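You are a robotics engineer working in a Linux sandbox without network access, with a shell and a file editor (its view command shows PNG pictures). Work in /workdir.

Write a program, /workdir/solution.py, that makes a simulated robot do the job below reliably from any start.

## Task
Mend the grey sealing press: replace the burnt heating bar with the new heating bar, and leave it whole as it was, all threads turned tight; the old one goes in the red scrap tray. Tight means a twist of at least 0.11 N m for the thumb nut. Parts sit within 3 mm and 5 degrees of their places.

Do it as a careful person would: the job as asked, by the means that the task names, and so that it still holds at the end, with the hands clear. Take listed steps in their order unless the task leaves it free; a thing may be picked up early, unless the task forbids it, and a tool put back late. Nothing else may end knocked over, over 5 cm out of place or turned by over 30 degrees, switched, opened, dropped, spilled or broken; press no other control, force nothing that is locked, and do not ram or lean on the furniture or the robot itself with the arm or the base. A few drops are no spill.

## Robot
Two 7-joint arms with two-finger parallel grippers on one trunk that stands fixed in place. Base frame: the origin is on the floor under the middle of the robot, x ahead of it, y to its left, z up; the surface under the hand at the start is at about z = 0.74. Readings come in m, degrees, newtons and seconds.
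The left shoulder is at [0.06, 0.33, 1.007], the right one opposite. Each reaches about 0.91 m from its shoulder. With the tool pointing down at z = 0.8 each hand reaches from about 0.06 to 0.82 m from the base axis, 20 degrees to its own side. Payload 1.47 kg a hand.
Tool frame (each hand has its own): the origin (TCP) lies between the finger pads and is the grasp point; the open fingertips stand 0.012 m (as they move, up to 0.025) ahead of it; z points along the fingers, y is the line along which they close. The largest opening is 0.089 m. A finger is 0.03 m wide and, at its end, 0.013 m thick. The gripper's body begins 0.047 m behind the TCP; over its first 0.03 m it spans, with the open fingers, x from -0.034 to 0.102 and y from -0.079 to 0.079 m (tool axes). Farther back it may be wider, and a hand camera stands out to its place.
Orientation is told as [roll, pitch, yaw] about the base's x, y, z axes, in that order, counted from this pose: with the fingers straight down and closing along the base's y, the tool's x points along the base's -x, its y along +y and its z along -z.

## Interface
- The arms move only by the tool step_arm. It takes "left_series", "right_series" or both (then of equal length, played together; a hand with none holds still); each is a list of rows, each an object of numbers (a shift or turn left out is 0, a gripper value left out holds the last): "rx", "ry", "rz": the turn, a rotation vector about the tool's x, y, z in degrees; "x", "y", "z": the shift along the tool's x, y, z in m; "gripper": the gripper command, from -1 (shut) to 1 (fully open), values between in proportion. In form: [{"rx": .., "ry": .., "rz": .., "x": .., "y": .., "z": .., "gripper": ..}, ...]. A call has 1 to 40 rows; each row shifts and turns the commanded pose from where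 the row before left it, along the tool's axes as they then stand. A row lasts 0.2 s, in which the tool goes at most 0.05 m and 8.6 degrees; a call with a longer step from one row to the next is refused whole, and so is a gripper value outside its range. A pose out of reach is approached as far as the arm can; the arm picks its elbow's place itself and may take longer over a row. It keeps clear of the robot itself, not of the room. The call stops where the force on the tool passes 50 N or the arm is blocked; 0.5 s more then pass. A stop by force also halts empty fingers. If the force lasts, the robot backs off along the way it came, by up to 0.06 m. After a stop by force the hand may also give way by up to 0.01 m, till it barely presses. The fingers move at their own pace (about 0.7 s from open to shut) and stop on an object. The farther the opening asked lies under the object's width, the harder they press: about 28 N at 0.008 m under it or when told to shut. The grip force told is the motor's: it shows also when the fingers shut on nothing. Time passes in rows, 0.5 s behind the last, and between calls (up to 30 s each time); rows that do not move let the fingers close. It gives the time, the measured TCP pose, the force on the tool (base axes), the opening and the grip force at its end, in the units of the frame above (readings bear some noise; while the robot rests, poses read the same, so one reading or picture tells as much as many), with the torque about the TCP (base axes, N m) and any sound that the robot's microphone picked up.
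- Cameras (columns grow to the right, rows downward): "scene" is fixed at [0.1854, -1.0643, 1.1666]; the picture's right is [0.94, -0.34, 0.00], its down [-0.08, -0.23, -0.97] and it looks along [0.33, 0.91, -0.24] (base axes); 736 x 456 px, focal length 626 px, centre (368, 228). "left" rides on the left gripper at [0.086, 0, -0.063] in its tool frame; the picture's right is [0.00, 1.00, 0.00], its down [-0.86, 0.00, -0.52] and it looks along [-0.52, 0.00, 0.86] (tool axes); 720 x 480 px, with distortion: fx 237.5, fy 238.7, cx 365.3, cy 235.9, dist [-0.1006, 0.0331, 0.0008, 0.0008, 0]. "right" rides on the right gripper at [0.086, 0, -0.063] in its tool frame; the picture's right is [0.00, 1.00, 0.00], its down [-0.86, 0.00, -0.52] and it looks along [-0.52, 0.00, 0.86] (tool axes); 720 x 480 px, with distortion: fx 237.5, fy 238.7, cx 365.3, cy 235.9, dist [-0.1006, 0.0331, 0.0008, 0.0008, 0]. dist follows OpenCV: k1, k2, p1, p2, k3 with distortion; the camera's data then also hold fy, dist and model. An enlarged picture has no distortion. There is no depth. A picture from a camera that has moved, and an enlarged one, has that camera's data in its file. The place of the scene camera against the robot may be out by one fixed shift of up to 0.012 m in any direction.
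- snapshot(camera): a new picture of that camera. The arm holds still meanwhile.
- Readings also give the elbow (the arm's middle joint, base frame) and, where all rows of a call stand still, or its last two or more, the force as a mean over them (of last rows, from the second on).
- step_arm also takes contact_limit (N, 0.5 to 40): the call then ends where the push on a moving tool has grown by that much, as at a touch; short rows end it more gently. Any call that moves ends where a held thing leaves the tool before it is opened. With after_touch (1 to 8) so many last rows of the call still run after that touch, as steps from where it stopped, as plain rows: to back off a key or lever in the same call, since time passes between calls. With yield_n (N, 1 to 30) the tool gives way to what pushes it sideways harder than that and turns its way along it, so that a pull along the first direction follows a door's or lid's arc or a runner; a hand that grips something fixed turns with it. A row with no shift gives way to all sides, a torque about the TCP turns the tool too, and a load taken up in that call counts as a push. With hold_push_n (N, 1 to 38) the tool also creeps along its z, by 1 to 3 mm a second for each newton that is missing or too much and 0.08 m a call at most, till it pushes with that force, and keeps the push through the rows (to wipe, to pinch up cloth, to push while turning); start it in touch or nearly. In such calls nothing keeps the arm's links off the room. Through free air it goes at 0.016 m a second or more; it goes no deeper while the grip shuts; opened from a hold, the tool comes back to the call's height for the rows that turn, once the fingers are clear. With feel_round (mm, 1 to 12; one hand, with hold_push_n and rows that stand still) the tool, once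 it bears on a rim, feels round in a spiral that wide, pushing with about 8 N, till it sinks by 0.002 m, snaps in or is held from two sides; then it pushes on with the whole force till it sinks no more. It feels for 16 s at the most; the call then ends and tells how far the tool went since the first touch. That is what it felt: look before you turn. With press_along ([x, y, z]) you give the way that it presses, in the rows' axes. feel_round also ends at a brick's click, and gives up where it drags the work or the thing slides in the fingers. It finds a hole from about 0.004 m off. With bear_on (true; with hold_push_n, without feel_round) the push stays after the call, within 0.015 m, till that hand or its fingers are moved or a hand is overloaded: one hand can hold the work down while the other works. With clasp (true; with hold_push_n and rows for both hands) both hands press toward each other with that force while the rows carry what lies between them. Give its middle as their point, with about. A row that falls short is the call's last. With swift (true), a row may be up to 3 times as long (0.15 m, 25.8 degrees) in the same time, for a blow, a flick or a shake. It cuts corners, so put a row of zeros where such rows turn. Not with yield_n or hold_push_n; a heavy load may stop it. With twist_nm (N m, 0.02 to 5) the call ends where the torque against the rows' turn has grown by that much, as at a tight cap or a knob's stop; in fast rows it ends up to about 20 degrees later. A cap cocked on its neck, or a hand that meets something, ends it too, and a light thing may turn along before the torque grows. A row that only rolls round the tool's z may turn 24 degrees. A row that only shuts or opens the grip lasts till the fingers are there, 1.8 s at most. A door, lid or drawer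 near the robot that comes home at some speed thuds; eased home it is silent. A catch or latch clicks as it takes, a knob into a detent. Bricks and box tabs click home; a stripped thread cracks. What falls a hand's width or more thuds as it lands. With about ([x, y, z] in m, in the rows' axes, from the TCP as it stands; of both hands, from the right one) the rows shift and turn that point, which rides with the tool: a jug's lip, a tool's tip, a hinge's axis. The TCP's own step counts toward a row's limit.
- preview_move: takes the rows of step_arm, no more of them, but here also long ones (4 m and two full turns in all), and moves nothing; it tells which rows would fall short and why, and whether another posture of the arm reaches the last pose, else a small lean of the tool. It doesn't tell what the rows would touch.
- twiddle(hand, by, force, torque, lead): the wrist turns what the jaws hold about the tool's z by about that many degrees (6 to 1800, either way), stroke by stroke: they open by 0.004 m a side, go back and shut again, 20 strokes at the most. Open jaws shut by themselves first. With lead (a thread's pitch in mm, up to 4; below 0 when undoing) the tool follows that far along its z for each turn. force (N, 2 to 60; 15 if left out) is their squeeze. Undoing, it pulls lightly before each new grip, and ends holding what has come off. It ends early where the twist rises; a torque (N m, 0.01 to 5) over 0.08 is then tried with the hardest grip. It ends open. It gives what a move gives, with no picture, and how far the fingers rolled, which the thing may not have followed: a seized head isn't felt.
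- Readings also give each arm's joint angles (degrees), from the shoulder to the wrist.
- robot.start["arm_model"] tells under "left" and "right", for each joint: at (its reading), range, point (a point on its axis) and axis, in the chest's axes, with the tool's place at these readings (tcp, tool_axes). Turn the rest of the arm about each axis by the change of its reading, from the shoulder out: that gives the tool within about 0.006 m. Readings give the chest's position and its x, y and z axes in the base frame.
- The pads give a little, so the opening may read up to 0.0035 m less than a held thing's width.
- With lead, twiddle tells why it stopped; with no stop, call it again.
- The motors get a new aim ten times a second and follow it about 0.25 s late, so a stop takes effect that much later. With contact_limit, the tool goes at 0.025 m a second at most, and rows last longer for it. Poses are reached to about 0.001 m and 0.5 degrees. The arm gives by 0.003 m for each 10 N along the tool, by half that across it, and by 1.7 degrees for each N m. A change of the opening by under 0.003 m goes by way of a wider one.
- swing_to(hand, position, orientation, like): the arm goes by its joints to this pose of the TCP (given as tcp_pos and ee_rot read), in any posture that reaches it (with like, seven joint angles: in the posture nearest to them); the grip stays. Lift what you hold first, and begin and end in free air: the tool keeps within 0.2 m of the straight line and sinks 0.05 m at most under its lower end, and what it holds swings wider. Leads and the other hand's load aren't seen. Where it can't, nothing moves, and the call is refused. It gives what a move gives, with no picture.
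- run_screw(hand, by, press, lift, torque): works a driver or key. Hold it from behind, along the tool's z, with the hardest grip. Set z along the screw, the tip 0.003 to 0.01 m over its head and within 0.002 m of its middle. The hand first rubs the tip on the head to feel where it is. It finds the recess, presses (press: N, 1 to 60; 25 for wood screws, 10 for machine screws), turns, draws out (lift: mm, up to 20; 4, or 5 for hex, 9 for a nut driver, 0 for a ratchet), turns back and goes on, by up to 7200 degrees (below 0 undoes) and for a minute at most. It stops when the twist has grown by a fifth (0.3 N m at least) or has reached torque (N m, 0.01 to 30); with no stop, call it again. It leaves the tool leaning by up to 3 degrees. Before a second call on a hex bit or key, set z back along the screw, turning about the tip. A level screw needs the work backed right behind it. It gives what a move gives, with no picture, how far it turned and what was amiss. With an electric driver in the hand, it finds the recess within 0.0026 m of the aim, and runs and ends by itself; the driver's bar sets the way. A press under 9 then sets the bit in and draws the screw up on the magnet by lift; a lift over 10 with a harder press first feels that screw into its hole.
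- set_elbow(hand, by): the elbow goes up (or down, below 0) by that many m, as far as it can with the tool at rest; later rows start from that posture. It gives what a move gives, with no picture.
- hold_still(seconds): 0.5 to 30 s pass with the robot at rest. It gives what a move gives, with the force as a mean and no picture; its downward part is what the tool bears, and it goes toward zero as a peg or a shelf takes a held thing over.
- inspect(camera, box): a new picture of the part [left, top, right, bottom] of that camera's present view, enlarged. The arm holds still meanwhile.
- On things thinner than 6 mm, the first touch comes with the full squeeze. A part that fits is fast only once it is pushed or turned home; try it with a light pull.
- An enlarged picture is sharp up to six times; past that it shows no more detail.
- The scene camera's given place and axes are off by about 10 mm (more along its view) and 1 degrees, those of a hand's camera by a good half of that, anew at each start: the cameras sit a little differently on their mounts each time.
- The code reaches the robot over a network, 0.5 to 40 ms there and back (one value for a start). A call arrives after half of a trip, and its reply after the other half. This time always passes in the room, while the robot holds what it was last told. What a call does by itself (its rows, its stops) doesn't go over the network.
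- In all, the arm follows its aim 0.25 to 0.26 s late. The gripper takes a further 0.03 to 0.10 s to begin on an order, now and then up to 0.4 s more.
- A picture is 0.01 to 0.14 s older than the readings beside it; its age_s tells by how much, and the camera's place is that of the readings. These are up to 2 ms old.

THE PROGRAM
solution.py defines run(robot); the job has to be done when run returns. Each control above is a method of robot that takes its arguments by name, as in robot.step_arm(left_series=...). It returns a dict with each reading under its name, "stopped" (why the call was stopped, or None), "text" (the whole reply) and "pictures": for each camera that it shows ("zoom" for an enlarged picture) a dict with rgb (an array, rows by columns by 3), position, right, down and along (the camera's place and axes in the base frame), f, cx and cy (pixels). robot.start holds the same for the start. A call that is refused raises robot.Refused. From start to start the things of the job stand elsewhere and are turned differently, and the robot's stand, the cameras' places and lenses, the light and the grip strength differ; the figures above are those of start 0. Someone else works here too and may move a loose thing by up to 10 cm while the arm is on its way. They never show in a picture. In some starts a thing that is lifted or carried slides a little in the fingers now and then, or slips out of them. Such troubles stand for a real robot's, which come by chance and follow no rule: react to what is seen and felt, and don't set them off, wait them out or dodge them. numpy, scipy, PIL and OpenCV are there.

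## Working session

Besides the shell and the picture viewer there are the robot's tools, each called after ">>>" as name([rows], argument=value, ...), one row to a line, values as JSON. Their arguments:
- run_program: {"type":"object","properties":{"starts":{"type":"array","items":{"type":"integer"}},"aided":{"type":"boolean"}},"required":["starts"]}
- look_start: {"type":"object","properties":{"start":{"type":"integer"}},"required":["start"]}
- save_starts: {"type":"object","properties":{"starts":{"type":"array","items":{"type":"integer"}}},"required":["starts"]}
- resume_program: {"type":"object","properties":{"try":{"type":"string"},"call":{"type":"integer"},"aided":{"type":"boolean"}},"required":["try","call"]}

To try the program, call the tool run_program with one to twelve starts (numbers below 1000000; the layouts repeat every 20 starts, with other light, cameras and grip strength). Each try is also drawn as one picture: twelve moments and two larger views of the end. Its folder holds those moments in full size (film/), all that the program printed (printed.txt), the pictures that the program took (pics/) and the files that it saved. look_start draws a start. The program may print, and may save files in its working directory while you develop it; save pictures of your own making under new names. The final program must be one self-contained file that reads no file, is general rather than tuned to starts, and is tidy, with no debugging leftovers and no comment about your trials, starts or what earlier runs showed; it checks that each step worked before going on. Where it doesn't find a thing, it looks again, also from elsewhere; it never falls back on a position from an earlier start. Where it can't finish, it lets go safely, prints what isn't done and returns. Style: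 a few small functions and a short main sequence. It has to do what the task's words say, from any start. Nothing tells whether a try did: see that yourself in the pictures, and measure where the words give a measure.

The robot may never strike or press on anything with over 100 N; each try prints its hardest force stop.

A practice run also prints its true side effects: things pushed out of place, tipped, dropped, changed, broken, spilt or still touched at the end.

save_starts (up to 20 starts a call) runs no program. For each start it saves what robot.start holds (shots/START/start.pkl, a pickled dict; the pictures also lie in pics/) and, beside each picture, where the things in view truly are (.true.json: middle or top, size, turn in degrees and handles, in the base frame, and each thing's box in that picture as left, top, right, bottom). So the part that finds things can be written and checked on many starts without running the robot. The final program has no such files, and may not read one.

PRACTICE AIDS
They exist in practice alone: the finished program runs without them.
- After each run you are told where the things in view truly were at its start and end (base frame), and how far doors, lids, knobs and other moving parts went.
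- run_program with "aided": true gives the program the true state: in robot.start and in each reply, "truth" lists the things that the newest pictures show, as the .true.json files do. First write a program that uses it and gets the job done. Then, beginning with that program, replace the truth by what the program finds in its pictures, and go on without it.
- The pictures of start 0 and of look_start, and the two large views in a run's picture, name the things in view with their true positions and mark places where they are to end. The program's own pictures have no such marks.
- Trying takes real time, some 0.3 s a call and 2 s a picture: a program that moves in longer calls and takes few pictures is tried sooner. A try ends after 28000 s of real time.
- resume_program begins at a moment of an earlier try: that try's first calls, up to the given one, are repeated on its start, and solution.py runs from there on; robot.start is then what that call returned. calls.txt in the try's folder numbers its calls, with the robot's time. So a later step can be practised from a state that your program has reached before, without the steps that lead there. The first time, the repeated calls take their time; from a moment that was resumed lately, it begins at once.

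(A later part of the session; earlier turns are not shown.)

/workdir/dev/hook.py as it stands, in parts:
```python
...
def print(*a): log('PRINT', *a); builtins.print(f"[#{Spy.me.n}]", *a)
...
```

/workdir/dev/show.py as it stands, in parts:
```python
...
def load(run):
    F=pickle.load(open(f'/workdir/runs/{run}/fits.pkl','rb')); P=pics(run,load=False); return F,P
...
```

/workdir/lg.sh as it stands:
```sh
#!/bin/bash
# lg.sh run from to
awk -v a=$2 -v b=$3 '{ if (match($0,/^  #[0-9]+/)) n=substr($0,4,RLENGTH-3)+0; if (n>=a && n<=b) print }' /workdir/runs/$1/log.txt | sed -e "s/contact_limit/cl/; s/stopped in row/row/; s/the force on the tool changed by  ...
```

```bash
cd /workdir && for a in "1 420 425" "1 974 978" "12 1268 1273" "14 169 173"; do set -- $a; echo "== start $1"; ./lg.sh 018_start$1 $2 $3 175| grep -v 'SEARCH\|ELBOW'; done; echo; grep -h -A12 'slipped' runs/018_start{1,12,14}/log.txt | grep FIT | cut -c1-220
```

```text
== start 1
 #420 t=544.4 l 1 p=[0.384 0.0769 0.8038] r=[-0.4 -0.2 84.1] F=[-0.4 -0.4 -0.6] Tz=-0.01 w=0.0335 q=[9.3 6.4 28.4] 
 #421 t=546.3 l 7 {'cl': 6} p=[0.3844 0.0775 0.7776] r=[-0.4 -0.2 84.1] F=[-0.2 1. 0.8] Tz=0.0 w=0.0335 q=[10.3 11. 26.7] 
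 #422 t=547.2 l 1 g p=[0.3841 0.0774 0.7775] r=[-0.2 0.1 84.1] F=[0.7 -0.4 -0.1] Tz=0.04 w=0.0141 q=[10. 11. 26.9] 
 #423 t=549.5 l 9 {'cl': 14} p=[0.3841 0.0781 0.8031] r=[-0.2 0.1 84.1] F=[0.6 0.2 -1.4] Tz=-0.02 w=0.0141 q=[8.9 6.4 28.5] 
 #424 t=551.6 l 5 p=[0.3832 0.0766 0.8996] r=[-0.2 0.1 84.1] F=[0.6 0.4 -0.6] Tz=-0.04 w=0.0001 q=[9. -7.1 28.7] STOP row 5 (left hand): the held thing left the tool; the comm
PRINT the new heating bar slipped out of the left hand; trying again
 #425 t=552.5 l 1 g p=[0.3832 0.0766 0.8995] r=[-0.2 0.1 84.1] F=[-1.1 -0.4 -0.1] Tz=-0.01 w=0.0299 q=[9. -7.1 28.7] 
== start 1
 #974 t=1284.0 l 1 p=[0.4994 0.1994 1.0794] r=[-0.1 0. -0.1] F=[0. -0.6 -0.1] Tz=0.0 w=0.0888 q=[15.4 -4. 1.1] 
 #975 t=1286.9 l 8 p=[0.3588 0.4508 1.0606] r=[-0.1 0. 59.9] F=[0.1 0. 0.4] Tz=0.03 w=0.0888 q=[-6.1 -31.5 -12.1] 
 #976 t=1287.6 r 1 p=[0.5008 -0.2 1.0799] r=[0.1 -0.1 -0.1] F=[-0.1 -0.2 -3.] Tz=-0.01 w=0.0307 q=[28. -4. -11.1] 
 #977 t=1290.7 r 10 p=[0.425 0.1106 0.9033] r=[0.1 -0.2 -77.9] F=[0.5 0.4 -1.] Tz=-0.02 w=0.0002 q=[51.5 22.7 -1.2] STOP row 10 (right hand): the held thing left the tool; the
PRINT the press arm slipped out of the right hand; trying again
 #978 t=1291.4 l 1 g p=[0.3588 0.4506 1.0606] r=[-0.1 0. 59.9] F=[-0.1 0.2 0.2] Tz=0.01 w=0.0888 q=[-6.1 -31.5 -12.] STOP row 1 (right hand): the held thing left the tool; the
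== start 12
 #1268 t=1610.9 r 10 p=[0.3718 0.1824 0.8988] r=[0. 0. -48.2] F=[0.2 0.4 -2.4] Tz=-0.01 w=0.031 q=[51. 28.7 9.5] 
FIT 114 NUTS flat [512.7 244.2 792.] [0. -0. 136.3] moved [0.8 3.7 -0.] agree [0.78, 0.0] [([0.597, 0.165, 0.803], 157.0, 0), ([0.475, -0.033, 0.803], -166.0, 0)]
FIT 115 NUTS flat [512.4 243.8 792.] [0. -0. 136.5] moved [0. 0.5 -0.] agree [0.78, 0.0] [([0.597, 0.165, 0.803], 157.0, 0), ([0.475, -0.033, 0.803], -166.0, 0)]
 #1272 t=1613.7 r 9 p=[0.4191 0.0434 0.9573] r=[0.3 -0.2 -26.3] F=[1.1 -0.5 0.] Tz=-0.02 w=0.0 q=[36.2 9.5 10.7] STOP row 6 (right hand): the held thing left the tool; the com
PRINT the press arm slipped out of the right hand; trying again
 #1273 t=1614.4 l 1 g p=[0.3606 0.4508 1.0612] r=[-0.2 -0.1 60.] F=[0. -0.2 -1.1] Tz=-0.01 w=0.0886 q=[-14.1 -30.7 -6.] ['heard: thud']
== start 14
 #169 t=221.6 r 9 p=[0.5933 -0.2509 0.8318] r=[-0.3 0. -9.9] F=[0.4 -0.1 1.1] Tz=0.02 w=0.0228 q=[-15.8 25. 26.6] 
 #170 t=223.2 r 5 p=[0.5933 -0.2509 0.8349] r=[-0.3 -0.1 -10.1] F=[0. 0.5 0.1] Tz=0.01 w=0.0228 q=[-15.9 24.7 26.7] 
 #171 t=225.5 r 9 {'cl': 14} p=[0.5933 -0.2506 0.8614] r=[-0.2 -0.1 -10.1] F=[-0.7 -0.8 -1.] Tz=-0.01 w=0.0228 q=[-16.6 22.1 27.7] 
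 #172 t=226.5 r 2 p=[0.5938 -0.2511 0.9009] r=[-0.2 -0.1 -10.1] F=[-0.1 0.2 -0.3] Tz=0.02 w=0.0 q=[-17.4 18.9 28.7] 
PRINT the thumb nut slipped out of the right hand; trying again
 #173 t=227.4 l 1 g p=[0.3606 0.4506 1.0587] r=[-0.2 -0.1 59.9] F=[0.3 0.3 0.3] Tz=-0.01 w=0.0891 q=[0.2 -32.2 -16.7] STOP row 1 (right hand): the held thing left the tool; th

FIT 35 NEW_BAR loose [379.8  76.2 751.5] [ 0.4  0.1 84.6] moved [-1.2  4.4 -0.5] agree [1.0, 1.0] [([0.38, 0.077, 0.756], -96.0, 0)]
FIT 36 NEW_BAR flat [379.7  76.  752. ] [ 0.   0.  84.6] moved [-0.2  0.  -0. ] agree [1.0, 1.0] [([0.38, 0.077, 0.756], -96.0, 0)]
FIT 103 ARM loose [ 537.9 -364.5  740. ] [  0.  -0. 175.] moved [0. 0. 0.] agree [0.0, 0.0] [([0.546, 0.08, 0.798], -78.0, 0), ([0.382, 0.085, 0.768], 117.0, 101)]
FIT 104 ARM flat [ 537.9 -364.5  740. ] [  0.   0. 175.] moved [0. 0. 0.] agree [0.0, 0.0] [([0.546, 0.08, 0.798], -78.0, 0), ([0.382, 0.085, 0.768], 117.0, 101)]
FIT 116 ARM loose [ 571.8 -412.3  740. ] [ 0.  -0.   6.6] moved [0. 0. 0.] agree [0.0, 0.0] [([0.536, 0.066, 0.798], -122.0, 0), ([0.235, -0.336, 0.021], 78.0, 62)]
FIT 12 NUT loose [ 593.2 -248.3  800.1] [-0. -0.  0.] moved [-0.1  2.9  0.1] agree [0.0] [([0.571, -0.02, 0.803], -84.0, 0), ([0.494, -0.381, 0.751], -162.0, 90)]
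```

```bash
cd /workdir && ./lg.sh 018_start6 765 840 190 | grep -v 'ELBOW' | head -50
```

```text
 #765 t=1047.2 r 2 p=[0.6452 -0.3136 0.9013] r=[0.2 0. 175.1] F=[0.6 -0.4 0.8] Tz=0.0 w=0.0888 q=[-15.8 26.9 21.2] 
FIT 69 ARM loose [602.1 -310.7 739.6] [0.4 0. 175.1] moved [0. 0. -0.4] agree [0.97, 1.0] [([0.61, 0.044, 0.798], -92.0, 0), ([0.587, -0.309, 0.762], -5.0, 0)]
FIT 70 ARM flat [602.2 -310.5 740.] [0. -0. 175.1] moved [-0. -0.2 -0.] agree [0.97, 1.0] [([0.61, 0.044, 0.798], -92.0, 0), ([0.587, -0.309, 0.762], -5.0, 0)]
 #768 t=1049.4 r 2 p=[0.602 -0.3108 0.9001] r=[0.1 0.1 175.1] F=[0.3 0.1 -0.5] Tz=0.04 w=0.0888 q=[-17.8 18.6 22.1] 
 #769 t=1050.5 r 1 g p=[0.6025 -0.3108 0.9002] r=[0.1 0.1 175.1] F=[0.1 -0.7 -0.5] Tz=0.05 w=0.0508 q=[-17.8 18.7 22.1] 
 #770 t=1055.1 r 11 {'cl': 10} p=[0.6021 -0.3093 0.7997] r=[0.1 0.1 175.1] F=[0. -0.1 0.9] Tz=0.0 w=0.0508 q=[-15.3 27.8 18.9] 
 #771 t=1055.8 r 1 p=[0.6028 -0.3103 0.7998] r=[0.1 0.1 175.1] F=[-0.6 -0.6 0.6] Tz=0.02 w=0.0508 q=[-15.4 27.9 18.9] 
 #772 t=1057.8 r 7 {'cl': 6} p=[0.6025 -0.3101 0.7746] r=[0.1 0.1 175.1] F=[0.1 -0.5 0.1] Tz=-0.01 w=0.0508 q=[-16.4 31. 19.8] 
 #773 t=1059.0 r 1 g p=[0.6026 -0.31 0.7748] r=[0.2 0.1 175.1] F=[0.6 -0.3 -1.] Tz=-0.04 w=0.0306 q=[-16.3 31. 19.8] 
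 #774 t=1061.3 r 9 {'cl': 14} p=[0.6027 -0.3103 0.8008] r=[0.1 0.1 175.1] F=[-0.2 -0.3 -2.] Tz=-0.01 w=0.0306 q=[-17. 28.1 20.8] 
 #775 t=1063.0 r 6 p=[0.6027 -0.3101 0.901] r=[0.1 0.1 175.1] F=[-0.6 1.1 -2.1] Tz=0.03 w=0.0306 q=[-18.4 18.7 22.8] 
 #776 t=1064.9 r 3 p=[0.5005 -0.3095 0.899] r=[0.1 0.1 175.1] F=[-0.3 -0.5 -2.6] Tz=0.04 w=0.0306 q=[-20.9 -0.7 23.6] 
 #777 t=1068.6 r 12 p=[0.5028 0.1103 0.9] r=[0.3 0.1 -92.6] F=[0.1 -1. -1.9] Tz=0.0 w=0.0306 q=[15.9 40.1 41.2] 
FIT 71 NUTS flat [610.1 44.3 792.] [-0. 0. 87.5] moved [0.2 0.4 -0.] agree [0.0, 0.97] [([0.615, 0.16, 0.803], -135.0, 0), ([0.606, -0.072, 0.803], -138.0, 0)]
FIT 72 NUTS flat [610.1 44.3 792.] [0. 0. 87.5] moved [-0. -0. -0.] agree [0.0, 0.97] [([0.615, 0.16, 0.803], -135.0, 0), ([0.606, -0.072, 0.803], -138.0, 0)]
 #782 t=1074.6 r 12 p=[0.4974 -0.2008 1.0798] r=[0.1 0.4 -0.1] F=[-0.3 0.3 -2.3] Tz=0.02 w=0.0306 q=[0. -4.4 15.6] 
 #783 t=1075.3 r 1 p=[0.5168 -0.2001 1.0809] r=[0. 0. -0.1] F=[-0.3 0.1 -2.4] Tz=-0.03 w=0.0306 q=[0. -0.7 15.7] 
 #785 t=1078.5 l 8 p=[0.5013 0.1995 1.0818] r=[0.3 0. -0.1] F=[0.1 0.1 -0.2] Tz=0.02 w=0.0888 q=[16.1 -3.5 0.5] 
 #786 t=1079.2 l 1 p=[0.52 0.2006 1.0818] r=[0.2 -0.1 0.] F=[0.1 0.7 0.5] Tz=0.01 w=0.0888 q=[15.6 -0.1 0.1] 
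SEARCH NUTS 0.90 [610. 42. 792.] [0. 0. 87.] [103, 104]
 #790 t=1081.5 l 1 p=[0.4989 0.2005 1.0804] r=[0.2 -0.2 0.1] F=[0.6 0.4 -0.4] Tz=-0.03 w=0.0888 q=[16. -4.2 0.5] 
 #791 t=1083.8 l 8 p=[0.3595 0.4495 1.0589] r=[-0.2 0.1 60.] F=[0.5 -0.1 1.] Tz=-0.02 w=0.0888 q=[-4. -31.7 -13.5] 
 #792 t=1084.5 r 1 p=[0.4984 -0.2003 1.0798] r=[0. -0.1 -0.1] F=[-0.2 0.1 -2.6] Tz=-0.02 w=0.0306 q=[0.2 -4.5 15.6] 
 #793 t=1088.2 r 12 p=[0.5008 0.1058 0.9024] r=[0.1 0. -92.9] F=[0.4 1.1 -2.4] Tz=0.0 w=0.0306 q=[30.5 33.7 19.] 
FIT 73 NUTS flat [609.7 44.3 792.] [0. -0. 87.2] moved [2.3 0.5 0.] agree [0.0, 1.0] [([0.615, 0.16, 0.803], -135.0, 0), ([0.606, -0.072, 0.803], -138.0, 0)]
FIT 74 NUTS flat [609.7 44.3 792.] [0. -0. 87.2] moved [0. 0. 0.] agree [0.0, 1.0] [([0.615, 0.16, 0.803], -135.0, 0), ([0.606, -0.072, 0.803], -138.0, 0)]
SEARCH NUTS 0.59 [610. 424. 792.] [0. 0. 0.] [103, 104]
 #797 t=1092.9 r 12 p=[0.4441 0.1501 0.9012] r=[-0.1 -0.1 -0.2] F=[-0.2 0.1 -2.4] Tz=0.01 w=0.0306 q=[24.6 36.6 36.4] 
 #799 t=1094.6 r 1 p=[0.4434 0.1515 0.8995] r=[0.3 0.1 0.3] F=[0.2 0.1 -1.6] Tz=0.0 w=0.0306 q=[31.4 34.1 26.5] 
FIT 75 NUTS flat [601. 414.6 792.] [0. 0. 1.1] moved [-9. -9.4 -0.] agree [0.16, 0.09] [([0.615, 0.16, 0.803], -135.0, 0), ([0.606, -0.072, 0.803], -138.0, 0)]
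FIT 76 NUTS flat [601. 414.7 792.] [0. 0. 1.] moved [-0. 0.1 -0.] agree [0.19, 0.09] [([0.615, 0.16, 0.803], -135.0, 0), ([0.606, -0.072, 0.803], -138.0, 0)]
 #804 t=1099.9 r 8 p=[0.47 -0.12 1.0205] r=[0. 0. 0.2] F=[-0.2 -0.4 -1.9] Tz=-0.02 w=0.0306 q=[25.3 -3.4 1.8] 
 #806 t=1103.3 l 9 p=[0.4712 0.1193 1.018] r=[-0.1 0.3 0.1] F=[0. 0.2 -0.6] Tz=0.03 w=0.0888 q=[20.7 -2.9 6.2] 
SEARCH NUTS 0.74 [612. 50. 792.] [0. 0. 87.] [109, 110]
 #810 t=1107.4 l 9 p=[0.3607 0.4509 1.0588] r=[-0.2 0.1 59.9] F=[0.4 0.2 0.3] Tz=0.02 w=0.0888 q=[-4.7 -31.4 -13.2] 
 #811 t=1110.5 r 12 p=[0.5006 0.1131 0.8985] r=[0. -0.1 -92.8] F=[-0.8 0.2 -2.7] Tz=-0.02 w=0.0306 q=[46.3 33.8 -1.4] 
FIT 77 NUTS flat [610.5 44.1 792.] [-0. -0. 87.6] moved [-6. 1.2 0.] agree [0.0, 1.0] [([0.615, 0.16, 0.803], -135.0, 0), ([0.606, -0.072, 0.803], -138.0, 0)]
FIT 78 NUTS flat [610.5 44.1 792.] [0. -0. 87.6] moved [-0. 0. 0.] agree [0.0, 1.0] [([0.615, 0.16, 0.803], -135.0, 0), ([0.606, -0.072, 0.803], -138.0, 0)]
SEARCH NUTS 0.61 [648. 276. 792.] [0. 0. 72.] [109, 110]
 #815 t=1113.6 r 4 p=[0.4321 0.2248 0.9003] r=[0.2 -0.1 -108.] F=[0.5 -0.6 -1.9] Tz=0.02 w=0.0306 q=[57.1 44.5 -1.5] 
FIT 79 NUTS flat [648.8 270.8 792.] [0. -0. 73.2] moved [-4.7 -2.4 -0.] agree [0.89, 0.0] [([0.615, 0.16, 0.803], -135.0, 0), ([0.606, -0.072, 0.803], -138.0, 0)]
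FIT 80 NUTS flat [648.8 270.8 792.] [-0. -0. 73.2] moved [-0. 0. -0.] agree [0.91, 0.0] [([0.615, 0.16, 0.803], -135.0, 0), ([0.606, -0.072, 0.803], -138.0, 0)]
 #819 t=1118.1 r 14 p=[0.4983 -0.2579 1.0393] r=[0.1 -0.1 -0.3] F=[-0.1 0.5 -2.2] Tz=-0.02 w=0.0306 q=[20.7 -6.9 -10.8] 
 #820 t=1120.0 r 3 p=[0.5789 -0.259 1.0402] r=[0.1 0.1 0.1] F=[0. -0.6 -2.9] Tz=0.0 w=0.0306 q=[18.7 9.1 -12.] 
 #822 t=1123.1 l 8 p=[0.5001 0.2579 1.0411] r=[0. 0.2 0.] F=[0.3 -1.2 0.7] Tz=0.03 w=0.0888 q=[15.8 -6.3 -6.1] 
 #823 t=1124.0 l 2 p=[0.5799 0.2604 1.0397] r=[-0.1 0.2 0.2] F=[-0.5 -0.9 0.1] Tz=0.0 w=0.0888 q=[14.2 9.2 -7.3] 
SEARCH NUTS 0.90 [610. 44. 792.] [0. 0. 87.] [115, 116]
 #827 t=1126.8 l 2 p=[0.4989 0.2597 1.0395] r=[-0.1 0. 0.2] F=[-0.4 -0.3 -0.4] Tz=0.03 w=0.0888 q=[15.3 -6.7 -5.9] 
 #828 t=1128.9 l 8 p=[0.3601 0.451 1.0594] r=[-0.3 0. 59.9] F=[-0.4 -0.5 -0.3] Tz=0.01 w=0.0888 q=[-5.1 -31.6 -12.9] 
 #829 t=1130.0 r 2 p=[0.4991 -0.2602 1.0406] r=[-0.1 0. 0.1] F=[-0.1 -0.2 -1.9] Tz=0.0 w=0.0306 q=[20. -6.8 -10.3] 
```

```bash
cd /workdir && ./lg.sh 018_start12 540 1100 200 | grep 'FIT\|STEP\|PRINT' | grep -v 'flat.*moved \[-\?0.* -\?0.* -\?0.*xx' | cut -c1-190 | awk '!/ flat / || /COVER/' | head -60
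```

```text
FIT 50 NUT hand [550.3 -60.3 822.5] [0.1 -1.1 -80.5] moved [0.9 -0. 0.5] agree [1.0] [([0.402, -0.155, 0.748], -111.0, 0), ([0.55, -0.06, 0.83], -124.0, 0)]
FIT 51 NUT loose [550.8 -59.6 800.7] [0. -0.3 -80.] moved [0.1 0.1 0.9] agree [0.89] [([0.402, -0.155, 0.748], -111.0, 0), ([0.551, -0.06, 0.808], -124.0, 0)]
STEP screw_down #565 t=707.2 ['thumb nut']
FIT 53 NUT loose [550.8 -59.4 800.] [-0.3 -0.2 -80.] moved [-0.3 -0.1 0.] agree [0.91] [([0.402, -0.155, 0.748], -111.0, 0), ([0.551, -0.06, 0.808], -124.0, 0)]
PRINT the fingers missed the thumb nut; trying again
STEP screw_down #603 t=749.6 ['thumb nut']
FIT 55 NUT loose [548.2 -59. 800.2] [0. -0. -80.] moved [-0.8 -2.5 0.2] agree [0.0] [([0.402, -0.155, 0.748], -111.0, 0), ([0.525, -0.051, 0.807], -74.0, 0)]
FIT 57 NUT loose [525.5 -51.3 798.6] [-0.4 -0.3 -81.] moved [-0.4 1.5 -1.4] agree [0.94] [([0.402, -0.155, 0.748], -111.0, 0), ([0.525, -0.051, 0.807], -74.0, 0)]
PRINT the fingers missed the thumb nut; trying again
STEP screw_down #670 t=824.0 ['thumb nut']
FIT 59 NUT loose [522.2 -50.2 800.6] [-0. 0. -81.] moved [-1.3 -2.8 0.6] agree [0.0] [([0.402, -0.155, 0.748], -111.0, 0), ([0.501, -0.041, 0.806], -13.0, 0)]
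FIT 61 NUT loose [500.8 -41.5 798.2] [-0.2 -0.3 -81.] moved [-2.4 1.2 3.2] agree [0.94] [([0.402, -0.155, 0.748], -111.0, 0), ([0.501, -0.041, 0.806], -13.0, 0)]
PRINT the fingers missed the thumb nut; trying again
STEP screw_down #741 t=904.1 ['thumb nut']
FIT 63 NUT loose [498.4 -36.1 800.5] [-0. 0. -81.] moved [-5.2 -1.2 0.5] agree [0.0] [([0.402, -0.155, 0.748], -111.0, 0), ([0.474, -0.032, 0.806], -77.0, 0)]
FIT 65 NUT loose [474.3 -32.1 797.5] [-0.2 -0.6 -81.] moved [-4.1 -1. 2.5] agree [0.94] [([0.402, -0.155, 0.748], -111.0, 0), ([0.474, -0.032, 0.806], -77.0, 0)]
FIT 66 NUT loose [475.2 -32.3 795.1] [-0.5 -0.8 -81.] moved [0.3 0.8 -2.4] agree [0.94] [([0.402, -0.155, 0.748], -111.0, 0), ([0.475, -0.032, 0.803], -167.0, 0)]
STEP move #854 t=1054.3 ['thumb nut', 'press', '[116. 0. 8.] [0. 0. 0.]']
FIT 68 NUT loose [402.3 -154.7 739.9] [0.2 -0.2 80.8] moved [-0. -0.1 -0.1] agree [0.89] [([0.402, -0.155, 0.748], -111.0, 0), ([0.475, -0.032, 0.803], -167.0, 0)]
FIT 70 COVER flat [579.2 52.1 792.] [-0. -0. 74.8] moved [-0.3 4.8 -0.] agree [0.0, 0.0] [([0.537, 0.066, 0.798], -123.0, 0)]
FIT 71 COVER flat [579.8 51.8 792.] [0. 0. 75.2] moved [-0.1 -0.6 0.] agree [0.0, 0.0] [([0.537, 0.066, 0.798], -123.0, 0)]
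FIT 72 COVER flat [536.9 65.9 792.] [-0. 0. 56.9] moved [-3.5 1.5 0.] agree [1.0, 1.0] [([0.537, 0.066, 0.798], -123.0, 0)]
FIT 73 COVER flat [536.9 65.9 792.] [-0. 0. 56.9] moved [-0. -0. 0.] agree [1.0, 1.0] [([0.537, 0.066, 0.798], -123.0, 0)]
STEP put #903 t=1113.2 ['left', '[600.1 163.1 800.] [-0. 0. 56.9]']
FIT 74 NUT hand [600.5 161.7 819.8] [-0.1 -0.6 80.5] moved [-0.5 0. -0.2] agree [1.0] [([0.6, 0.161, 0.828], -111.0, 0), ([0.475, -0.032, 0.803], -167.0, 0)]
FIT 75 NUT loose [598.5 164.8 799.4] [-0.5 0.2 80.6] moved [0. 0.2 -3.3] agree [0.88] [([0.598, 0.164, 0.808], -113.0, 0), ([0.475, -0.032, 0.803], -166.0, 0)]
PRINT the thumb nut is not in its place; trying again
STEP move #927 t=1141.0 ['thumb nut', 'press', '[116. 0. 8.] [0. 0. 0.]']
FIT 77 NUT loose [598.3 164.8 800.1] [0.2 -0.2 80.6] moved [0.2 -0.1 0.1] agree [0.94] [([0.598, 0.164, 0.808], -113.0, 0), ([0.475, -0.032, 0.803], -166.0, 0)]
STEP unscrew #934 t=1145.9 ['left', 'thumb nut']
FIT 79 COVER flat [536. 66.4 792.] [-0. 0. 57.6] moved [-0. 1. 0.] agree [1.0, 1.0] [([0.536, 0.067, 0.798], -122.0, 0)]
FIT 80 COVER flat [536. 66.4 792.] [-0. 0. 57.6] moved [0. 0. 0.] agree [1.0, 1.0] [([0.536, 0.067, 0.798], -122.0, 0)]
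STEP put #956 t=1174.3 ['left', '[598.1 164.4 800.] [-0. 0. 57.6]']
FIT 81 NUT hand [598. 163.9 820.] [-0.2 -1.3 78.3] moved [-0. -0. 0.4] agree [1.0] [([0.598, 0.163, 0.828], -172.0, 0), ([0.475, -0.032, 0.803], -166.0, 0)]
FIT 82 NUT loose [597.8 164.6 801.] [0.1 0. 78.7] moved [-0.3 0.4 1.5] agree [0.8] [([0.598, 0.165, 0.808], -173.0, 0), ([0.475, -0.032, 0.803], -166.0, 0)]
STEP screw_down #976 t=1195.2 ['thumb nut']
FIT 84 NUT loose [598.1 164.6 800.] [0.1 0.1 78.7] moved [-0.2 -0. -0.] agree [0.83] [([0.598, 0.165, 0.808], -173.0, 0), ([0.475, -0.032, 0.803], -166.0, 0)]
FIT 86 NUT loose [595.5 165. 798.5] [0.2 0.1 78.7] moved [-0.1 2.6 -1.5] agree [0.86] [([0.596, 0.165, 0.806], -175.0, 0), ([0.474, -0.033, 0.803], -166.0, 0)]
PRINT the thumb nut is not tight; trying again
STEP screw_down #1038 t=1296.0 ['thumb nut']
FIT 88 NUT loose [595.7 165.2 797.9] [0.1 -0.1 78.7] moved [0.6 -0.5 -2.1] agree [0.89] [([0.596, 0.165, 0.806], -175.0, 0), ([0.474, -0.033, 0.803], -166.0, 0)]
FIT 89 NUT loose [595.7 165. 797.5] [0.2 -0.2 78.7] moved [-0.2 -0. -0.4] agree [0.91] [([0.596, 0.165, 0.805], 55.0, 0), ([0.474, -0.033, 0.803], -166.0, 0)]
PRINT the thumb nut is not tight; trying again
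STEP screw_down #1091 t=1376.2 ['thumb nut']
FIT 90 NUT loose [595.8 165.3 796.7] [0.4 -0.1 78.7] moved [0.2 -0.1 -0.9] agree [0.91] [([0.596, 0.165, 0.805], 55.0, 0), ([0.474, -0.033, 0.803], -166.0, 0)]
```

```bash
cd /workdir && ./lg.sh 018_start12 576 599 230 | sed 's/q=\[[^]]*\]//' ; echo; ./lg.sh 018_start12 988 1030 200 | sed 's/q=\[[^]]*\]//' | awk 'NR<14 || NR>28'
```

```text
 #576 t=717.7 r 9 p=[0.4999 -0.0586 0.9003] r=[-0.1 -0.1 -9.9] F=[-0.6 0.1 -0.3] Tz=-0.01 w=0.0888  
 #577 ELBOW right [-122.2, -14.4, 152.0, 112.2, 8.0, 55.2, -144.0] [0.5002, -0.0589, 0.9005]
 #578 t=719.5 r 2 p=[0.5516 -0.0586 0.8994] r=[-0.1 0. -10.1] F=[-0.5 0.5 -0.4] Tz=0.01 w=0.0888  
 #579 ELBOW right [-125.8, -23.5, 150.9, 100.8, 12.9, 59.0, -149.5] [0.5512, -0.0586, 0.8994]
 #580 t=721.4 r 1 g p=[0.5512 -0.0585 0.8995] r=[-0.1 -0.1 -10.1] F=[-0.1 -0.1 -0.9] Tz=0.01 w=0.0347  
 #581 t=723.6 r 5 {'cl': 10} p=[0.5506 -0.0604 0.8576] r=[-0.1 -0.1 -10.1] F=[-0.8 0.1 0.6] Tz=-0.01 w=0.0347  
 #582 t=724.3 r 1 p=[0.5509 -0.0591 0.857] r=[-0.1 -0.1 -10.1] F=[0.5 -0.4 0.2] Tz=-0.02 w=0.0347  
 #583 t=726.2 r 7 {'cl': 6} p=[0.5502 -0.0594 0.8321] r=[-0.1 -0.1 -10.1] F=[0.3 0.8 -0.1] Tz=-0.01 w=0.0347  
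 #584 t=727.0 r 1 p=[0.5502 -0.0594 0.8323] r=[-0.1 -0.1 -10.1] F=[-0.1 0. 0.2] Tz=-0.01 w=0.0347  
 #585 t=727.7 r 1 p=[0.5505 -0.0598 0.8312] r=[0.4 0.2 -9.6] F=[0.1 0.4 0.6] Tz=0.0 w=0.0347  
 #586 t=728.4 r 1 p=[0.5515 -0.0596 0.8312] r=[-0.1 -0.1 -10.1] F=[-0.8 0.1 0.6] Tz=-0.01 w=0.0347  
 #587 t=729.1 r 1 p=[0.5514 -0.0597 0.8311] r=[-0.1 -0.1 -10.1] F=[0. 0.4 0.9] Tz=0.03 w=0.0347  
 #588 t=729.8 r 1 p=[0.5502 -0.0591 0.8313] r=[-0.1 -0.1 -10.1] F=[0.3 0. 1.] Tz=0.0 w=0.0347  
 #589 t=730.5 r 1 p=[0.5513 -0.0586 0.8322] r=[-0.1 -0.1 -10.1] F=[-0.4 0.4 0.2] Tz=-0.01 w=0.0347  
 #590 t=731.3 r 1 p=[0.5501 -0.0591 0.8321] r=[0.4 0.2 -9.6] F=[-0.8 -0.1 -0.6] Tz=0.0 w=0.0347  
 #591 t=732.2 r 1 g p=[0.5501 -0.0596 0.8322] r=[0.3 0.2 -9.7] F=[0.3 -0.8 0.8] Tz=0.0 w=0.0229  
 #592 t=734.9 r 11 {'twist_nm': 0.12, 'hold_push_n': 3} p=[0.5515 -0.0594 0.8319] r=[-0.2 0. -139.9] F=[0.6 -0.6 3.2] Tz=0.04 w=0.0229  
 #593 t=735.8 r 1 g p=[0.5505 -0.0592 0.8299] r=[-0.3 -0.1 -139.8] F=[-1. -0.1 -0.4] Tz=0.0 w=0.0309  
 #594 t=737.8 r 7 p=[0.55 -0.0597 0.8301] r=[-0.2 0.1 -9.6] F=[-0.1 0.4 -0.2] Tz=0.0 w=0.0309  
 #595 t=738.7 r 1 g p=[0.5501 -0.0596 0.8302] r=[-0.2 0.1 -10.1] F=[0.9 0. 0.] Tz=0.02 w=0.0228  
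 #596 t=741.4 r 11 {'twist_nm': 0.12, 'hold_push_n': 3} p=[0.5512 -0.0593 0.8297] r=[-0.1 0.1 -140.1] F=[1.8 0.7 2.9] Tz=-0.01 w=0.0228  
 #597 t=742.3 r 1 g p=[0.55 -0.0602 0.8291] r=[-0.1 0.1 -140.2] F=[-0.1 -0.9 2.6] Tz=-0.02 w=0.0307  
 #598 t=744.2 r 7 p=[0.5478 -0.06 0.8301] r=[-0.2 -0.1 -9.7] F=[-1.3 0.5 -0.3] Tz=0.04 w=0.0307  
 #599 t=745.4 r 1 g p=[0.5502 -0.0604 0.8308] r=[-0.3 0. -10.1] F=[2.4 -1.3 0.4] Tz=0.01 w=0.0  
PRINT the fingers missed the thumb nut; trying again

 #988 t=1211.2 l 5 {'cl': 10} p=[0.5984 0.165 0.8568] r=[-0.4 0.1 139.9] F=[0. -0.7 0.1] Tz=0.04 w=0.0348  
 #989 t=1211.9 l 1 p=[0.5981 0.1646 0.8568] r=[-0.4 0.1 139.9] F=[-0.7 0.8 0.1] Tz=-0.03 w=0.0348  
 #990 t=1213.8 l 7 {'cl': 6} p=[0.5976 0.1643 0.8305] r=[0.1 -0.2 139.9] F=[0.1 -1.2 0.6] Tz=0.01 w=0.0348  
 #991 t=1214.6 l 1 p=[0.5977 0.1643 0.8309] r=[0.1 -0.1 139.9] F=[-0.8 1.2 0.1] Tz=0.02 w=0.0348  
 #992 t=1215.3 l 1 p=[0.5978 0.1641 0.8321] r=[0.1 -0.1 139.9] F=[-0.6 0.1 0.] Tz=-0.01 w=0.0348  
 #993 t=1216.0 l 1 p=[0.5977 0.1641 0.831] r=[0.1 -0.1 139.9] F=[0.1 0.6 -0.6] Tz=0.03 w=0.0348  
 #994 t=1216.7 l 1 p=[0.5988 0.1645 0.8322] r=[-0.4 0.2 140.4] F=[0.2 0.4 0.1] Tz=0.03 w=0.0348  
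 #995 t=1217.4 l 1 p=[0.598 0.1648 0.8313] r=[0.1 -0.1 139.9] F=[-0.8 0.1 1.1] Tz=-0.01 w=0.0348  
 #996 t=1218.2 l 1 p=[0.5983 0.1648 0.8317] r=[0.1 -0.1 139.9] F=[1. 0.2 -0.2] Tz=-0.01 w=0.0348  
 #997 t=1219.1 l 1 g p=[0.5982 0.1647 0.8317] r=[0.1 -0.1 139.9] F=[0. -0.2 0.6] Tz=0.02 w=0.0224  
 #998 t=1221.8 l 11 {'twist_nm': 0.12, 'hold_push_n': 3} p=[0.5984 0.1647 0.8314] r=[-0.1 0.1 9.8] F=[1.6 -0.4 2.3] Tz=-0.01 w=0.0224  
 #999 t=1222.7 l 1 g p=[0.5975 0.1652 0.83] r=[-0.1 0.1 10.] F=[-0.1 -0.1 1.1] Tz=-0.02 w=0.0303  
 #1000 t=1224.8 l 7 p=[0.5964 0.1648 0.8299] r=[0.1 0.2 140.2] F=[0.4 0.1 0.4] Tz=0.0 w=0.0303  
 #1016 t=1257.2 l 4 p=[0.5985 0.1648 0.8313] r=[0.1 -0.2 140.1] F=[0.1 -0.4 0.] Tz=0.0 w=0.0302  
 #1017 t=1258.3 l 1 g p=[0.5974 0.1635 0.8315] r=[0.2 -0.2 139.9] F=[-2.4 -0.7 0.1] Tz=0.02 w=0.0226  
 #1018 t=1265.0 l 31 {'twist_nm': 0.19} p=[0.5957 0.1627 0.8314] r=[0.4 -0.1 79.7] F=[-7.8 -0.9 3.1] Tz=0.06 w=0.0226  
 #1019 t=1266.4 l 1 g p=[0.5957 0.1627 0.8314] r=[0.3 -0.1 79.7] F=[0.2 -0.5 -0.7] Tz=-0.06 w=0.0303  
 #1020 t=1267.7 l 4 p=[0.5983 0.165 0.8319] r=[0.2 -0.1 140.] F=[0.3 0.8 -0.2] Tz=0.03 w=0.0303  
 #1021 t=1268.8 l 1 g p=[0.5977 0.1637 0.8319] r=[0.3 -0.2 139.4] F=[-1.7 -1.9 -0.3] Tz=0.02 w=0.0225  
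 #1022 t=1275.5 l 31 {'twist_nm': 0.19} p=[0.5955 0.1629 0.8317] r=[0.4 0. 79.4] F=[-5.9 -1.8 1.7] Tz=-0.01 w=0.0225  
 #1023 t=1276.9 l 1 g p=[0.5955 0.163 0.8317] r=[0.4 0.1 79.4] F=[0. -0.2 0.5] Tz=-0.01 w=0.0306  
 #1024 t=1278.2 l 4 p=[0.5987 0.164 0.8314] r=[0.3 0. 139.5] F=[0.7 0.5 0.] Tz=0.02 w=0.0306  
 #1025 t=1279.1 l 1 g p=[0.5982 0.1631 0.8315] r=[0.3 -0.1 139.4] F=[-1.8 -2.1 0.] Tz=0.02 w=0.0227  
 #1026 t=1285.7 l 30 {'twist_nm': 0.19} p=[0.5955 0.162 0.8311] r=[0.3 0. 79.4] F=[-5.1 -2.6 1.2] Tz=0.05 w=0.0227  
 #1027 t=1287.0 l 1 g p=[0.5955 0.1621 0.8312] r=[0.3 0. 79.4] F=[0. -0.3 0.8] Tz=-0.05 w=0.0366  
 #1028 t=1288.3 l 4 p=[0.5992 0.1643 0.9007] r=[0. 0. 79.5] F=[0.3 0. 0.6] Tz=-0.03 w=0.0366  
 #1029 t=1289.4 l 1 g p=[0.5994 0.1642 0.9009] r=[0. 0. 79.5] F=[0.1 -0.7 0.5] Tz=0.02 w=0.0887  
 #1030 ELBOW right [-170.7, 33.7, 156.9, 129.4, -12.9, 82.3, -128.3] [0.3608, -0.4505, 1.0595]
```

```bash
cd /workdir && grep -l twiddle runs/*/solution.py | head; grep -h -i -A2 'twiddle' runs/0{04,05,06,07,08,09,10,11}*/printed.txt runs/0{04,05,06,07,08,09,10,11}*/log.txt 2>/dev/null | cut -c1-300 | head -20; ./lg.sh 018_start12 997 1017 200 | sed 's/r=\[[^ ]* [^ ]* /r=/' ; ./lg.sh 018_start12 591 599 200 | sed 's/r=\[[^ ]* [^ ]* /r=/'
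```

```text
runs/005_start3/solution.py
runs/006_start3/solution.py
runs/007_start3/solution.py
runs/009_start23/solution.py
runs/009_start3/solution.py
runs/012_start1/solution.py
runs/012_start3/solution.py
runs/012_start5/solution.py
runs/012_start6/solution.py
runs/013_start1/solution.py
 #997 t=1219.1 l 1 g p=[0.5982 0.1647 0.8317] r=139.9] F=[0. -0.2 0.6] Tz=0.02 w=0.0224 q=[26. 27. -10.1] 
 #998 t=1221.8 l 11 {'twist_nm': 0.12, 'hold_push_n': 3} p=[0.5984 0.1647 0.8314] r=9.8] F=[1.6 -0.4 2.3] Tz=-0.01 w=0.0224 q=[4.2 27.5 14.5] 
 #999 t=1222.7 l 1 g p=[0.5975 0.1652 0.83] r=10.] F=[-0.1 -0.1 1.1] Tz=-0.02 w=0.0303 q=[4.1 27.4 14.5] 
 #1000 t=1224.8 l 7 p=[0.5964 0.1648 0.8299] r=140.2] F=[0.4 0.1 0.4] Tz=0.0 w=0.0303 q=[22.6 26.5 -6.2] 
 #1001 t=1225.9 l 1 g p=[0.597 0.1656 0.8301] r=140.2] F=[2.5 2.3 0.5] Tz=0.03 w=0.0228 q=[22.6 26.5 -6.3] 
 #1002 t=1228.6 l 11 {'twist_nm': 0.12, 'hold_push_n': 3} p=[0.5995 0.1648 0.8297] r=10.4] F=[4.9 2.4 2.4] Tz=-0.01 w=0.0228 q=[1.1 27.7 17.9] 
 #1003 t=1230.0 l 1 g p=[0.5994 0.1647 0.8296] r=10.4] F=[0.3 -0.8 0.5] Tz=0.0 w=0.0308 q=[1.1 27.7 17.9] 
 #1004 t=1231.9 l 7 p=[0.5952 0.1646 0.8294] r=139.9] F=[0.8 0.5 -0.3] Tz=0.01 w=0.0308 q=[19.8 26.7 -3.] 
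 #1005 t=1232.8 l 1 g p=[0.5965 0.1659 0.8299] r=140.] F=[1.9 2.2 0.5] Tz=0.05 w=0.0225 q=[19.8 26.7 -3.1] 
 #1006 t=1235.9 l 11 {'twist_nm': 0.12, 'hold_push_n': 3} p=[0.6001 0.165 0.8296] r=9.8] F=[6.3 1. 3.9] Tz=0.03 w=0.0225 q=[-1.5 28.4 20.8] 
 #1007 t=1237.3 l 1 g p=[0.6 0.1649 0.8294] r=9.8] F=[-0.7 -0.4 0.] Tz=-0.01 w=0.0313 q=[-1.6 28.4 20.9] 
 #1008 t=1239.2 l 7 p=[0.5939 0.1649 0.8293] r=140.4] F=[-0.8 0.6 2.1] Tz=-0.05 w=0.0313 q=[17.7 26.6 -0.6] 
 #1009 t=1240.3 l 1 g p=[0.5962 0.1669 0.8295] r=140.1] F=[1.2 2.6 2.1] Tz=0.01 w=0.0229 q=[17.5 26.8 -0.7] 
 #1010 t=1244.3 l 11 {'twist_nm': 0.12} p=[0.5985 0.1665 0.8297] r=25.9] F=[-0.7 1. 0.7] Tz=0.0 w=0.0226 q=[0.9 27.9 18.] STOP row 11 (left hand): the torque grew by the amount asked; the c
 #1011 t=1245.2 l 1 g p=[0.5985 0.1664 0.8296] r=25.9] F=[-0.4 0.6 -0.8] Tz=0.01 w=0.0306 q=[0.9 27.9 18.] 
 #1012 t=1247.1 l 7 p=[0.5991 0.1653 0.8318] r=139.9] F=[-0.3 0.5 0.5] Tz=0.02 w=0.0306 q=[17.5 26.7 -0.7] 
 #1013 t=1248.0 l 1 g p=[0.5977 0.1631 0.8319] r=139.7] F=[-0.9 -2.6 0.] Tz=0.03 w=0.0224 q=[17.8 26.9 -0.7] 
 #1014 t=1254.5 l 30 {'twist_nm': 0.19} p=[0.5954 0.1625 0.8314] r=80.] F=[-4.8 -2.4 2.3] Tz=0.05 w=0.0224 q=[8.3 27. 10.2] 
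 #1015 t=1255.9 l 1 g p=[0.5954 0.1626 0.8314] r=80.1] F=[0.5 0. -0.2] Tz=0.02 w=0.0302 q=[8.3 27. 10.2] 
 #1016 t=1257.2 l 4 p=[0.5985 0.1648 0.8313] r=140.1] F=[0.1 -0.4 0.] Tz=0.0 w=0.0302 q=[16.8 26.8 0.3] 
 #1017 t=1258.3 l 1 g p=[0.5974 0.1635 0.8315] r=139.9] F=[-2.4 -0.7 0.1] Tz=0.02 w=0.0226 q=[16.8 26.8 0.4] 
 #591 t=732.2 r 1 g p=[0.5501 -0.0596 0.8322] r=-9.7] F=[0.3 -0.8 0.8] Tz=0.0 w=0.0229 q=[-127.7 -28.6 153.4] 
 #592 t=734.9 r 11 {'twist_nm': 0.12, 'hold_push_n': 3} p=[0.5515 -0.0594 0.8319] r=-139.9] F=[0.6 -0.6 3.2] Tz=0.04 w=0.0229 q=[-105.4 -40.6 125.] 
 #593 t=735.8 r 1 g p=[0.5505 -0.0592 0.8299] r=-139.8] F=[-1. -0.1 -0.4] Tz=0.0 w=0.0309 q=[-105.4 -40.6 125.1] 
 #594 t=737.8 r 7 p=[0.55 -0.0597 0.8301] r=-9.6] F=[-0.1 0.4 -0.2] Tz=0.0 w=0.0309 q=[-123.2 -30.2 148.3] 
 #595 t=738.7 r 1 g p=[0.5501 -0.0596 0.8302] r=-10.1] F=[0.9 0. 0.] Tz=0.02 w=0.0228 q=[-123.1 -30.3 148.1] 
 #596 t=741.4 r 11 {'twist_nm': 0.12, 'hold_push_n': 3} p=[0.5512 -0.0593 0.8297] r=-140.1] F=[1.8 0.7 2.9] Tz=-0.01 w=0.0228 q=[-103. -43.3 121.4] 
 #597 t=742.3 r 1 g p=[0.55 -0.0602 0.8291] r=-140.2] F=[-0.1 -0.9 2.6] Tz=-0.02 w=0.0307 q=[-102.7 -43.1 121.3] 
 #598 t=744.2 r 7 p=[0.5478 -0.06 0.8301] r=-9.7] F=[-1.3 0.5 -0.3] Tz=0.04 w=0.0307 q=[-118.9 -31.2 143.5] 
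 #599 t=745.4 r 1 g p=[0.5502 -0.0604 0.8308] r=-10.1] F=[2.4 -1.3 0.4] Tz=0.01 w=0.0 q=[-119.2 -31.6 143.4] 
PRINT the fingers missed the thumb nut; trying again
```

```bash
cd /workdir && grep -n 'twiddle' runs/0{05,06,07,09}_start3/solution.py runs/012_start3/solution.py | cut -c1-260; for r in 005_start3 006_start3 007_start3; do echo == $r; grep -i -h 'twid\|rolled\|stroke' runs/$r/printed.txt runs/$r/log.txt 2>/dev/null | cut -c1-420 | head -8; grep -n twiddle runs/$r/calls.txt | head -5; done
```

```text
runs/005_start3/solution.py:96:        R.call('twiddle',hand='right',by=-1800,force=20,lead=-1.0); R.sync(); R.say('tw'); extra()
runs/006_start3/solution.py:103:        L.call('twiddle',hand='left',by=-1800,force=20,lead=-0.8); L.sync(); L.say('tw'); extra(); L.snap(); tr('nut')
runs/007_start3/solution.py:117:        L.call('twiddle',hand='left',by=-1800,force=20,lead=-0.8); L.sync(); L.say('tw'); extra(); L.snap(); tr('nut')
runs/009_start3/solution.py:127:        L.call('twiddle',hand='left',by=-1800,force=20,lead=-0.8); L.sync(); L.say('tw'); extra(); L.snap(); tr('nut')
runs/012_start3/solution.py:153:        h.call('twiddle',hand=h.side,by=90,force=20,lead=0.8,torque=0.2); h.sync(); h.say('tw'); extra()
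== 005_start3
    ['fingers rolled: -830.0', 'strokes: 6']
    ['fingers rolled: -900.0', 'strokes: 6']
#25 tw t=192.5 right p=[ 0.6224 -0.1777  0.8392] r=[  -0.9    0.  -177.4] F=[ 0.4  0.6 -0.3] T=[-0.05 -0.02 -0.02] w=0.0348 g=0.1 stop=it turns too hard, or the strokes slip, at about 0.03 N m 
    ['fingers rolled: -32.0', 'strokes: 2', 'stopped: it turns too hard, or the strokes slip, at about 0.03 N m']
23:23 90.3 s twiddle
24:24 161.3 s twiddle
25:25 192.5 s twiddle
== 006_start3
    ['fingers rolled: 0.0', 'strokes: 0', 'stopped: the jaws are shut, and hold nothing']
23:23 91.7 s twiddle
24:24 162.7 s twiddle
25:25 244.1 s twiddle
58:58 272.6 s twiddle
== 007_start3
    ['fingers rolled: 0.0', 'strokes: 0', 'stopped: the grip shut on nothing']
87:87 108.1 s twiddle
```

```bash
cd /workdir && ./lg.sh 018_start3 36 60 200 | grep -v ELBOW | sed 's/q=\[[^]]*\]//' | head -24; ./lg.sh 018_start3 690 698 200 | sed 's/q=\[[^]]*\]//'; python - <<'EOF'
import pickle,glob,json
seen={}
for f in glob.glob('/workdir/shots/*/pics/*.true.json'):
    d=json.load(open(f)); d=d if isinstance(d,list) else d.get('things',d)
    for t in d:
        if 'foot_top_z' in t and t['foot_top_z'][1]>0.84: seen.setdefault(t['name'],[]).append(t['centre']+t['size']+t['foot_top_z'])
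import numpy as np
for k,v in seen.items(): v=np.array(v); print(k,v.min(0),v.max(0)[:2])
EOF
```

```text
 #38 t=41.4 r 2 p=[0.622 -0.0614 0.8999] r=[0.1 0.1 91.6] F=[0.4 -0.4 0.4] Tz=0.02 w=0.0887  
 #39 t=42.5 r 1 g p=[0.6219 -0.0612 0.8995] r=[0.1 0. 91.6] F=[0.2 0.2 -0.3] Tz=-0.01 w=0.0507  
 #40 t=44.5 r 4 {'cl': 10} p=[0.6218 -0.061 0.8622] r=[0.1 0. 91.6] F=[0.1 -0.2 -0.3] Tz=0.03 w=0.0507  
 #41 t=45.2 r 1 p=[0.6205 -0.0604 0.8624] r=[0.1 0. 91.6] F=[0.4 -0.5 0.2] Tz=0.01 w=0.0507  
 #42 t=47.2 r 7 {'cl': 6} p=[0.6196 -0.0602 0.8378] r=[0.1 0. 91.6] F=[0. -0.2 -0.4] Tz=0.02 w=0.0507  
 #43 t=48.3 r 1 g p=[0.6195 -0.0602 0.8379] r=[0.2 0. 91.6] F=[0.4 1.1 0.4] Tz=-0.03 w=0.0307  
 #44 t=50.6 r 9 {'cl': 14} p=[0.6206 -0.0607 0.8632] r=[0.1 0. 91.6] F=[0.2 -0.2 -2.4] Tz=-0.01 w=0.0307  
 #45 t=51.5 r 2 p=[0.6208 -0.0626 0.901] r=[0.2 0. 91.6] F=[0.5 -0.5 -2.6] Tz=-0.02 w=0.0307  
STEP put #45 t=51.5 ['right', '[580. -412. 740.] [0. 0. 175.]']
 #46 t=52.8 r 3 p=[0.4992 -0.0621 0.9004] r=[0.1 0. 91.6] F=[-0.3 -0.8 -2.2] Tz=-0.02 w=0.0307  
 #47 t=55.5 r 11 p=[0.4991 -0.413 0.9002] r=[0. 0. 174.6] F=[0.1 0. -2.2] Tz=-0.02 w=0.0307  
 #49 t=57.4 r 3 p=[0.5825 -0.4098 0.8993] r=[0. -0.1 174.9] F=[-0.5 0.7 -2.4] Tz=0.02 w=0.0307  
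 #51 t=62.4 r 10 {'cl': 6} p=[0.5774 -0.413 0.8081] r=[0. 0. 174.9] F=[0.2 0.1 -2.7] Tz=0.01 w=0.0307  
FIT 6 ARM hand [577.8 -413.2 774.4] [-0.1 -0.1 174.8] moved [-0.4 0.1 0.] agree [1.0, 1.0] [([0.619, -0.061, 0.798], -88.0, 0), ([0.563, -0.412, 0.798], -5.0, 0)]
 #54 t=64.2 r 1 p=[0.5789 -0.4128 0.8076] r=[0. 0. 175.] F=[-0.1 -0.4 -1.9] Tz=0.02 w=0.0307  
 #55 t=64.9 r 1 p=[0.578 -0.4122 0.8058] r=[0. 0. 174.9] F=[0.2 -0.1 -1.8] Tz=-0.02 w=0.0307  
 #56 t=65.7 r 1 p=[0.5793 -0.4117 0.806] r=[0. 0. 174.9] F=[0.3 0.3 -1.] Tz=-0.02 w=0.0307  
 #57 t=69.3 r 20 {'cl': 4} p=[0.5802 -0.4111 0.7813] r=[0. 0. 174.9] F=[-0.2 1. -2.] Tz=0.03 w=0.0307  STOP row 16 (right hand): force
PRINT the press arm does not go down into its place; trying again
 #58 t=70.8 l 1 g p=[0.359 0.4505 1.0607] r=[-0.3 0.1 60.3] F=[0.5 0. -0.5] Tz=0.03 w=0.0886  
 #59 t=72.5 r 6 p=[0.5788 -0.4108 0.9012] r=[0. 0.2 175.2] F=[-0.4 0.4 -1.6] Tz=0.01 w=0.0307  
STEP move #59 t=72.5 ['press arm', '[580. -412. 740.] [0. 0. 175.]']
STEP put #59 t=72.5 ['right', '[580. -412. 740.] [0. 0. 175.]']
 #690 t=912.7 r 1 g p=[0.6184 -0.1773 0.8297] r=[0. 0.2 -9.9] F=[-1.9 -0.9 0.9] Tz=-0.02 w=0.0225  
 #691 t=915.4 r 11 {'twist_nm': 0.12} p=[0.6189 -0.1772 0.8297] r=[-0.1 0.1 -140.2] F=[-0.5 -1.3 0.3] Tz=0.03 w=0.0225  
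 #692 t=916.3 r 1 g p=[0.6189 -0.1771 0.8296] r=[-0.1 0.1 -140.2] F=[-0.6 -0.6 -0.4] Tz=0.01 w=0.0304  
 #693 t=918.2 r 7 p=[0.6188 -0.1772 0.8296] r=[0. -0.1 -10.] F=[1.2 -0.4 0.1] Tz=0.01 w=0.0304  
 #694 t=919.1 r 1 g p=[0.6187 -0.1774 0.8297] r=[0. -0.1 -10.] F=[0.8 -0.4 -0.7] Tz=0.02 w=0.0228  
 #695 t=920.2 r 11 {'twist_nm': 0.12} p=[0.6186 -0.1773 0.8297] r=[0.1 0. -25.5] F=[-0.4 1. 0.2] Tz=-0.07 w=0.0228  STOP row 3 (right hand): the torque grew by the amount asked; the 
 #696 t=921.1 r 1 g p=[0.6186 -0.1774 0.8297] r=[0.1 0. -25.3] F=[0.5 0.1 -0.3] Tz=-0.02 w=0.0308  
PRINT The press is not mended: row 1 steps farther than a row can; nothing moved
 #698 t=921.8 l 1 g p=[0.361 0.4497 1.0588] r=[0.2 0.2 60.] F=[0. 0.7 -0.6] Tz=0.01 w=0.0891  
press arm [ 0.538 -0.12   0.827  0.33   0.052  0.045  0.804  0.849] [0.631 0.106]
yellow sample cone [0.387 0.315 0.806 0.046 0.046 0.1   0.756 0.856] [0.487 0.465]
blue sample cone [0.463 0.315 0.806 0.046 0.046 0.1   0.756 0.856] [0.563 0.465]
red sample cone [0.539 0.315 0.806 0.046 0.046 0.1   0.756 0.856] [0.639 0.465]
green sample cone [0.615 0.315 0.806 0.046 0.046 0.1   0.756 0.856] [0.715 0.465]
leaflet [ 0.749 -0.06   0.873  0.42   0.193  0.265  0.74   1.005] [0.85  0.084]
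```

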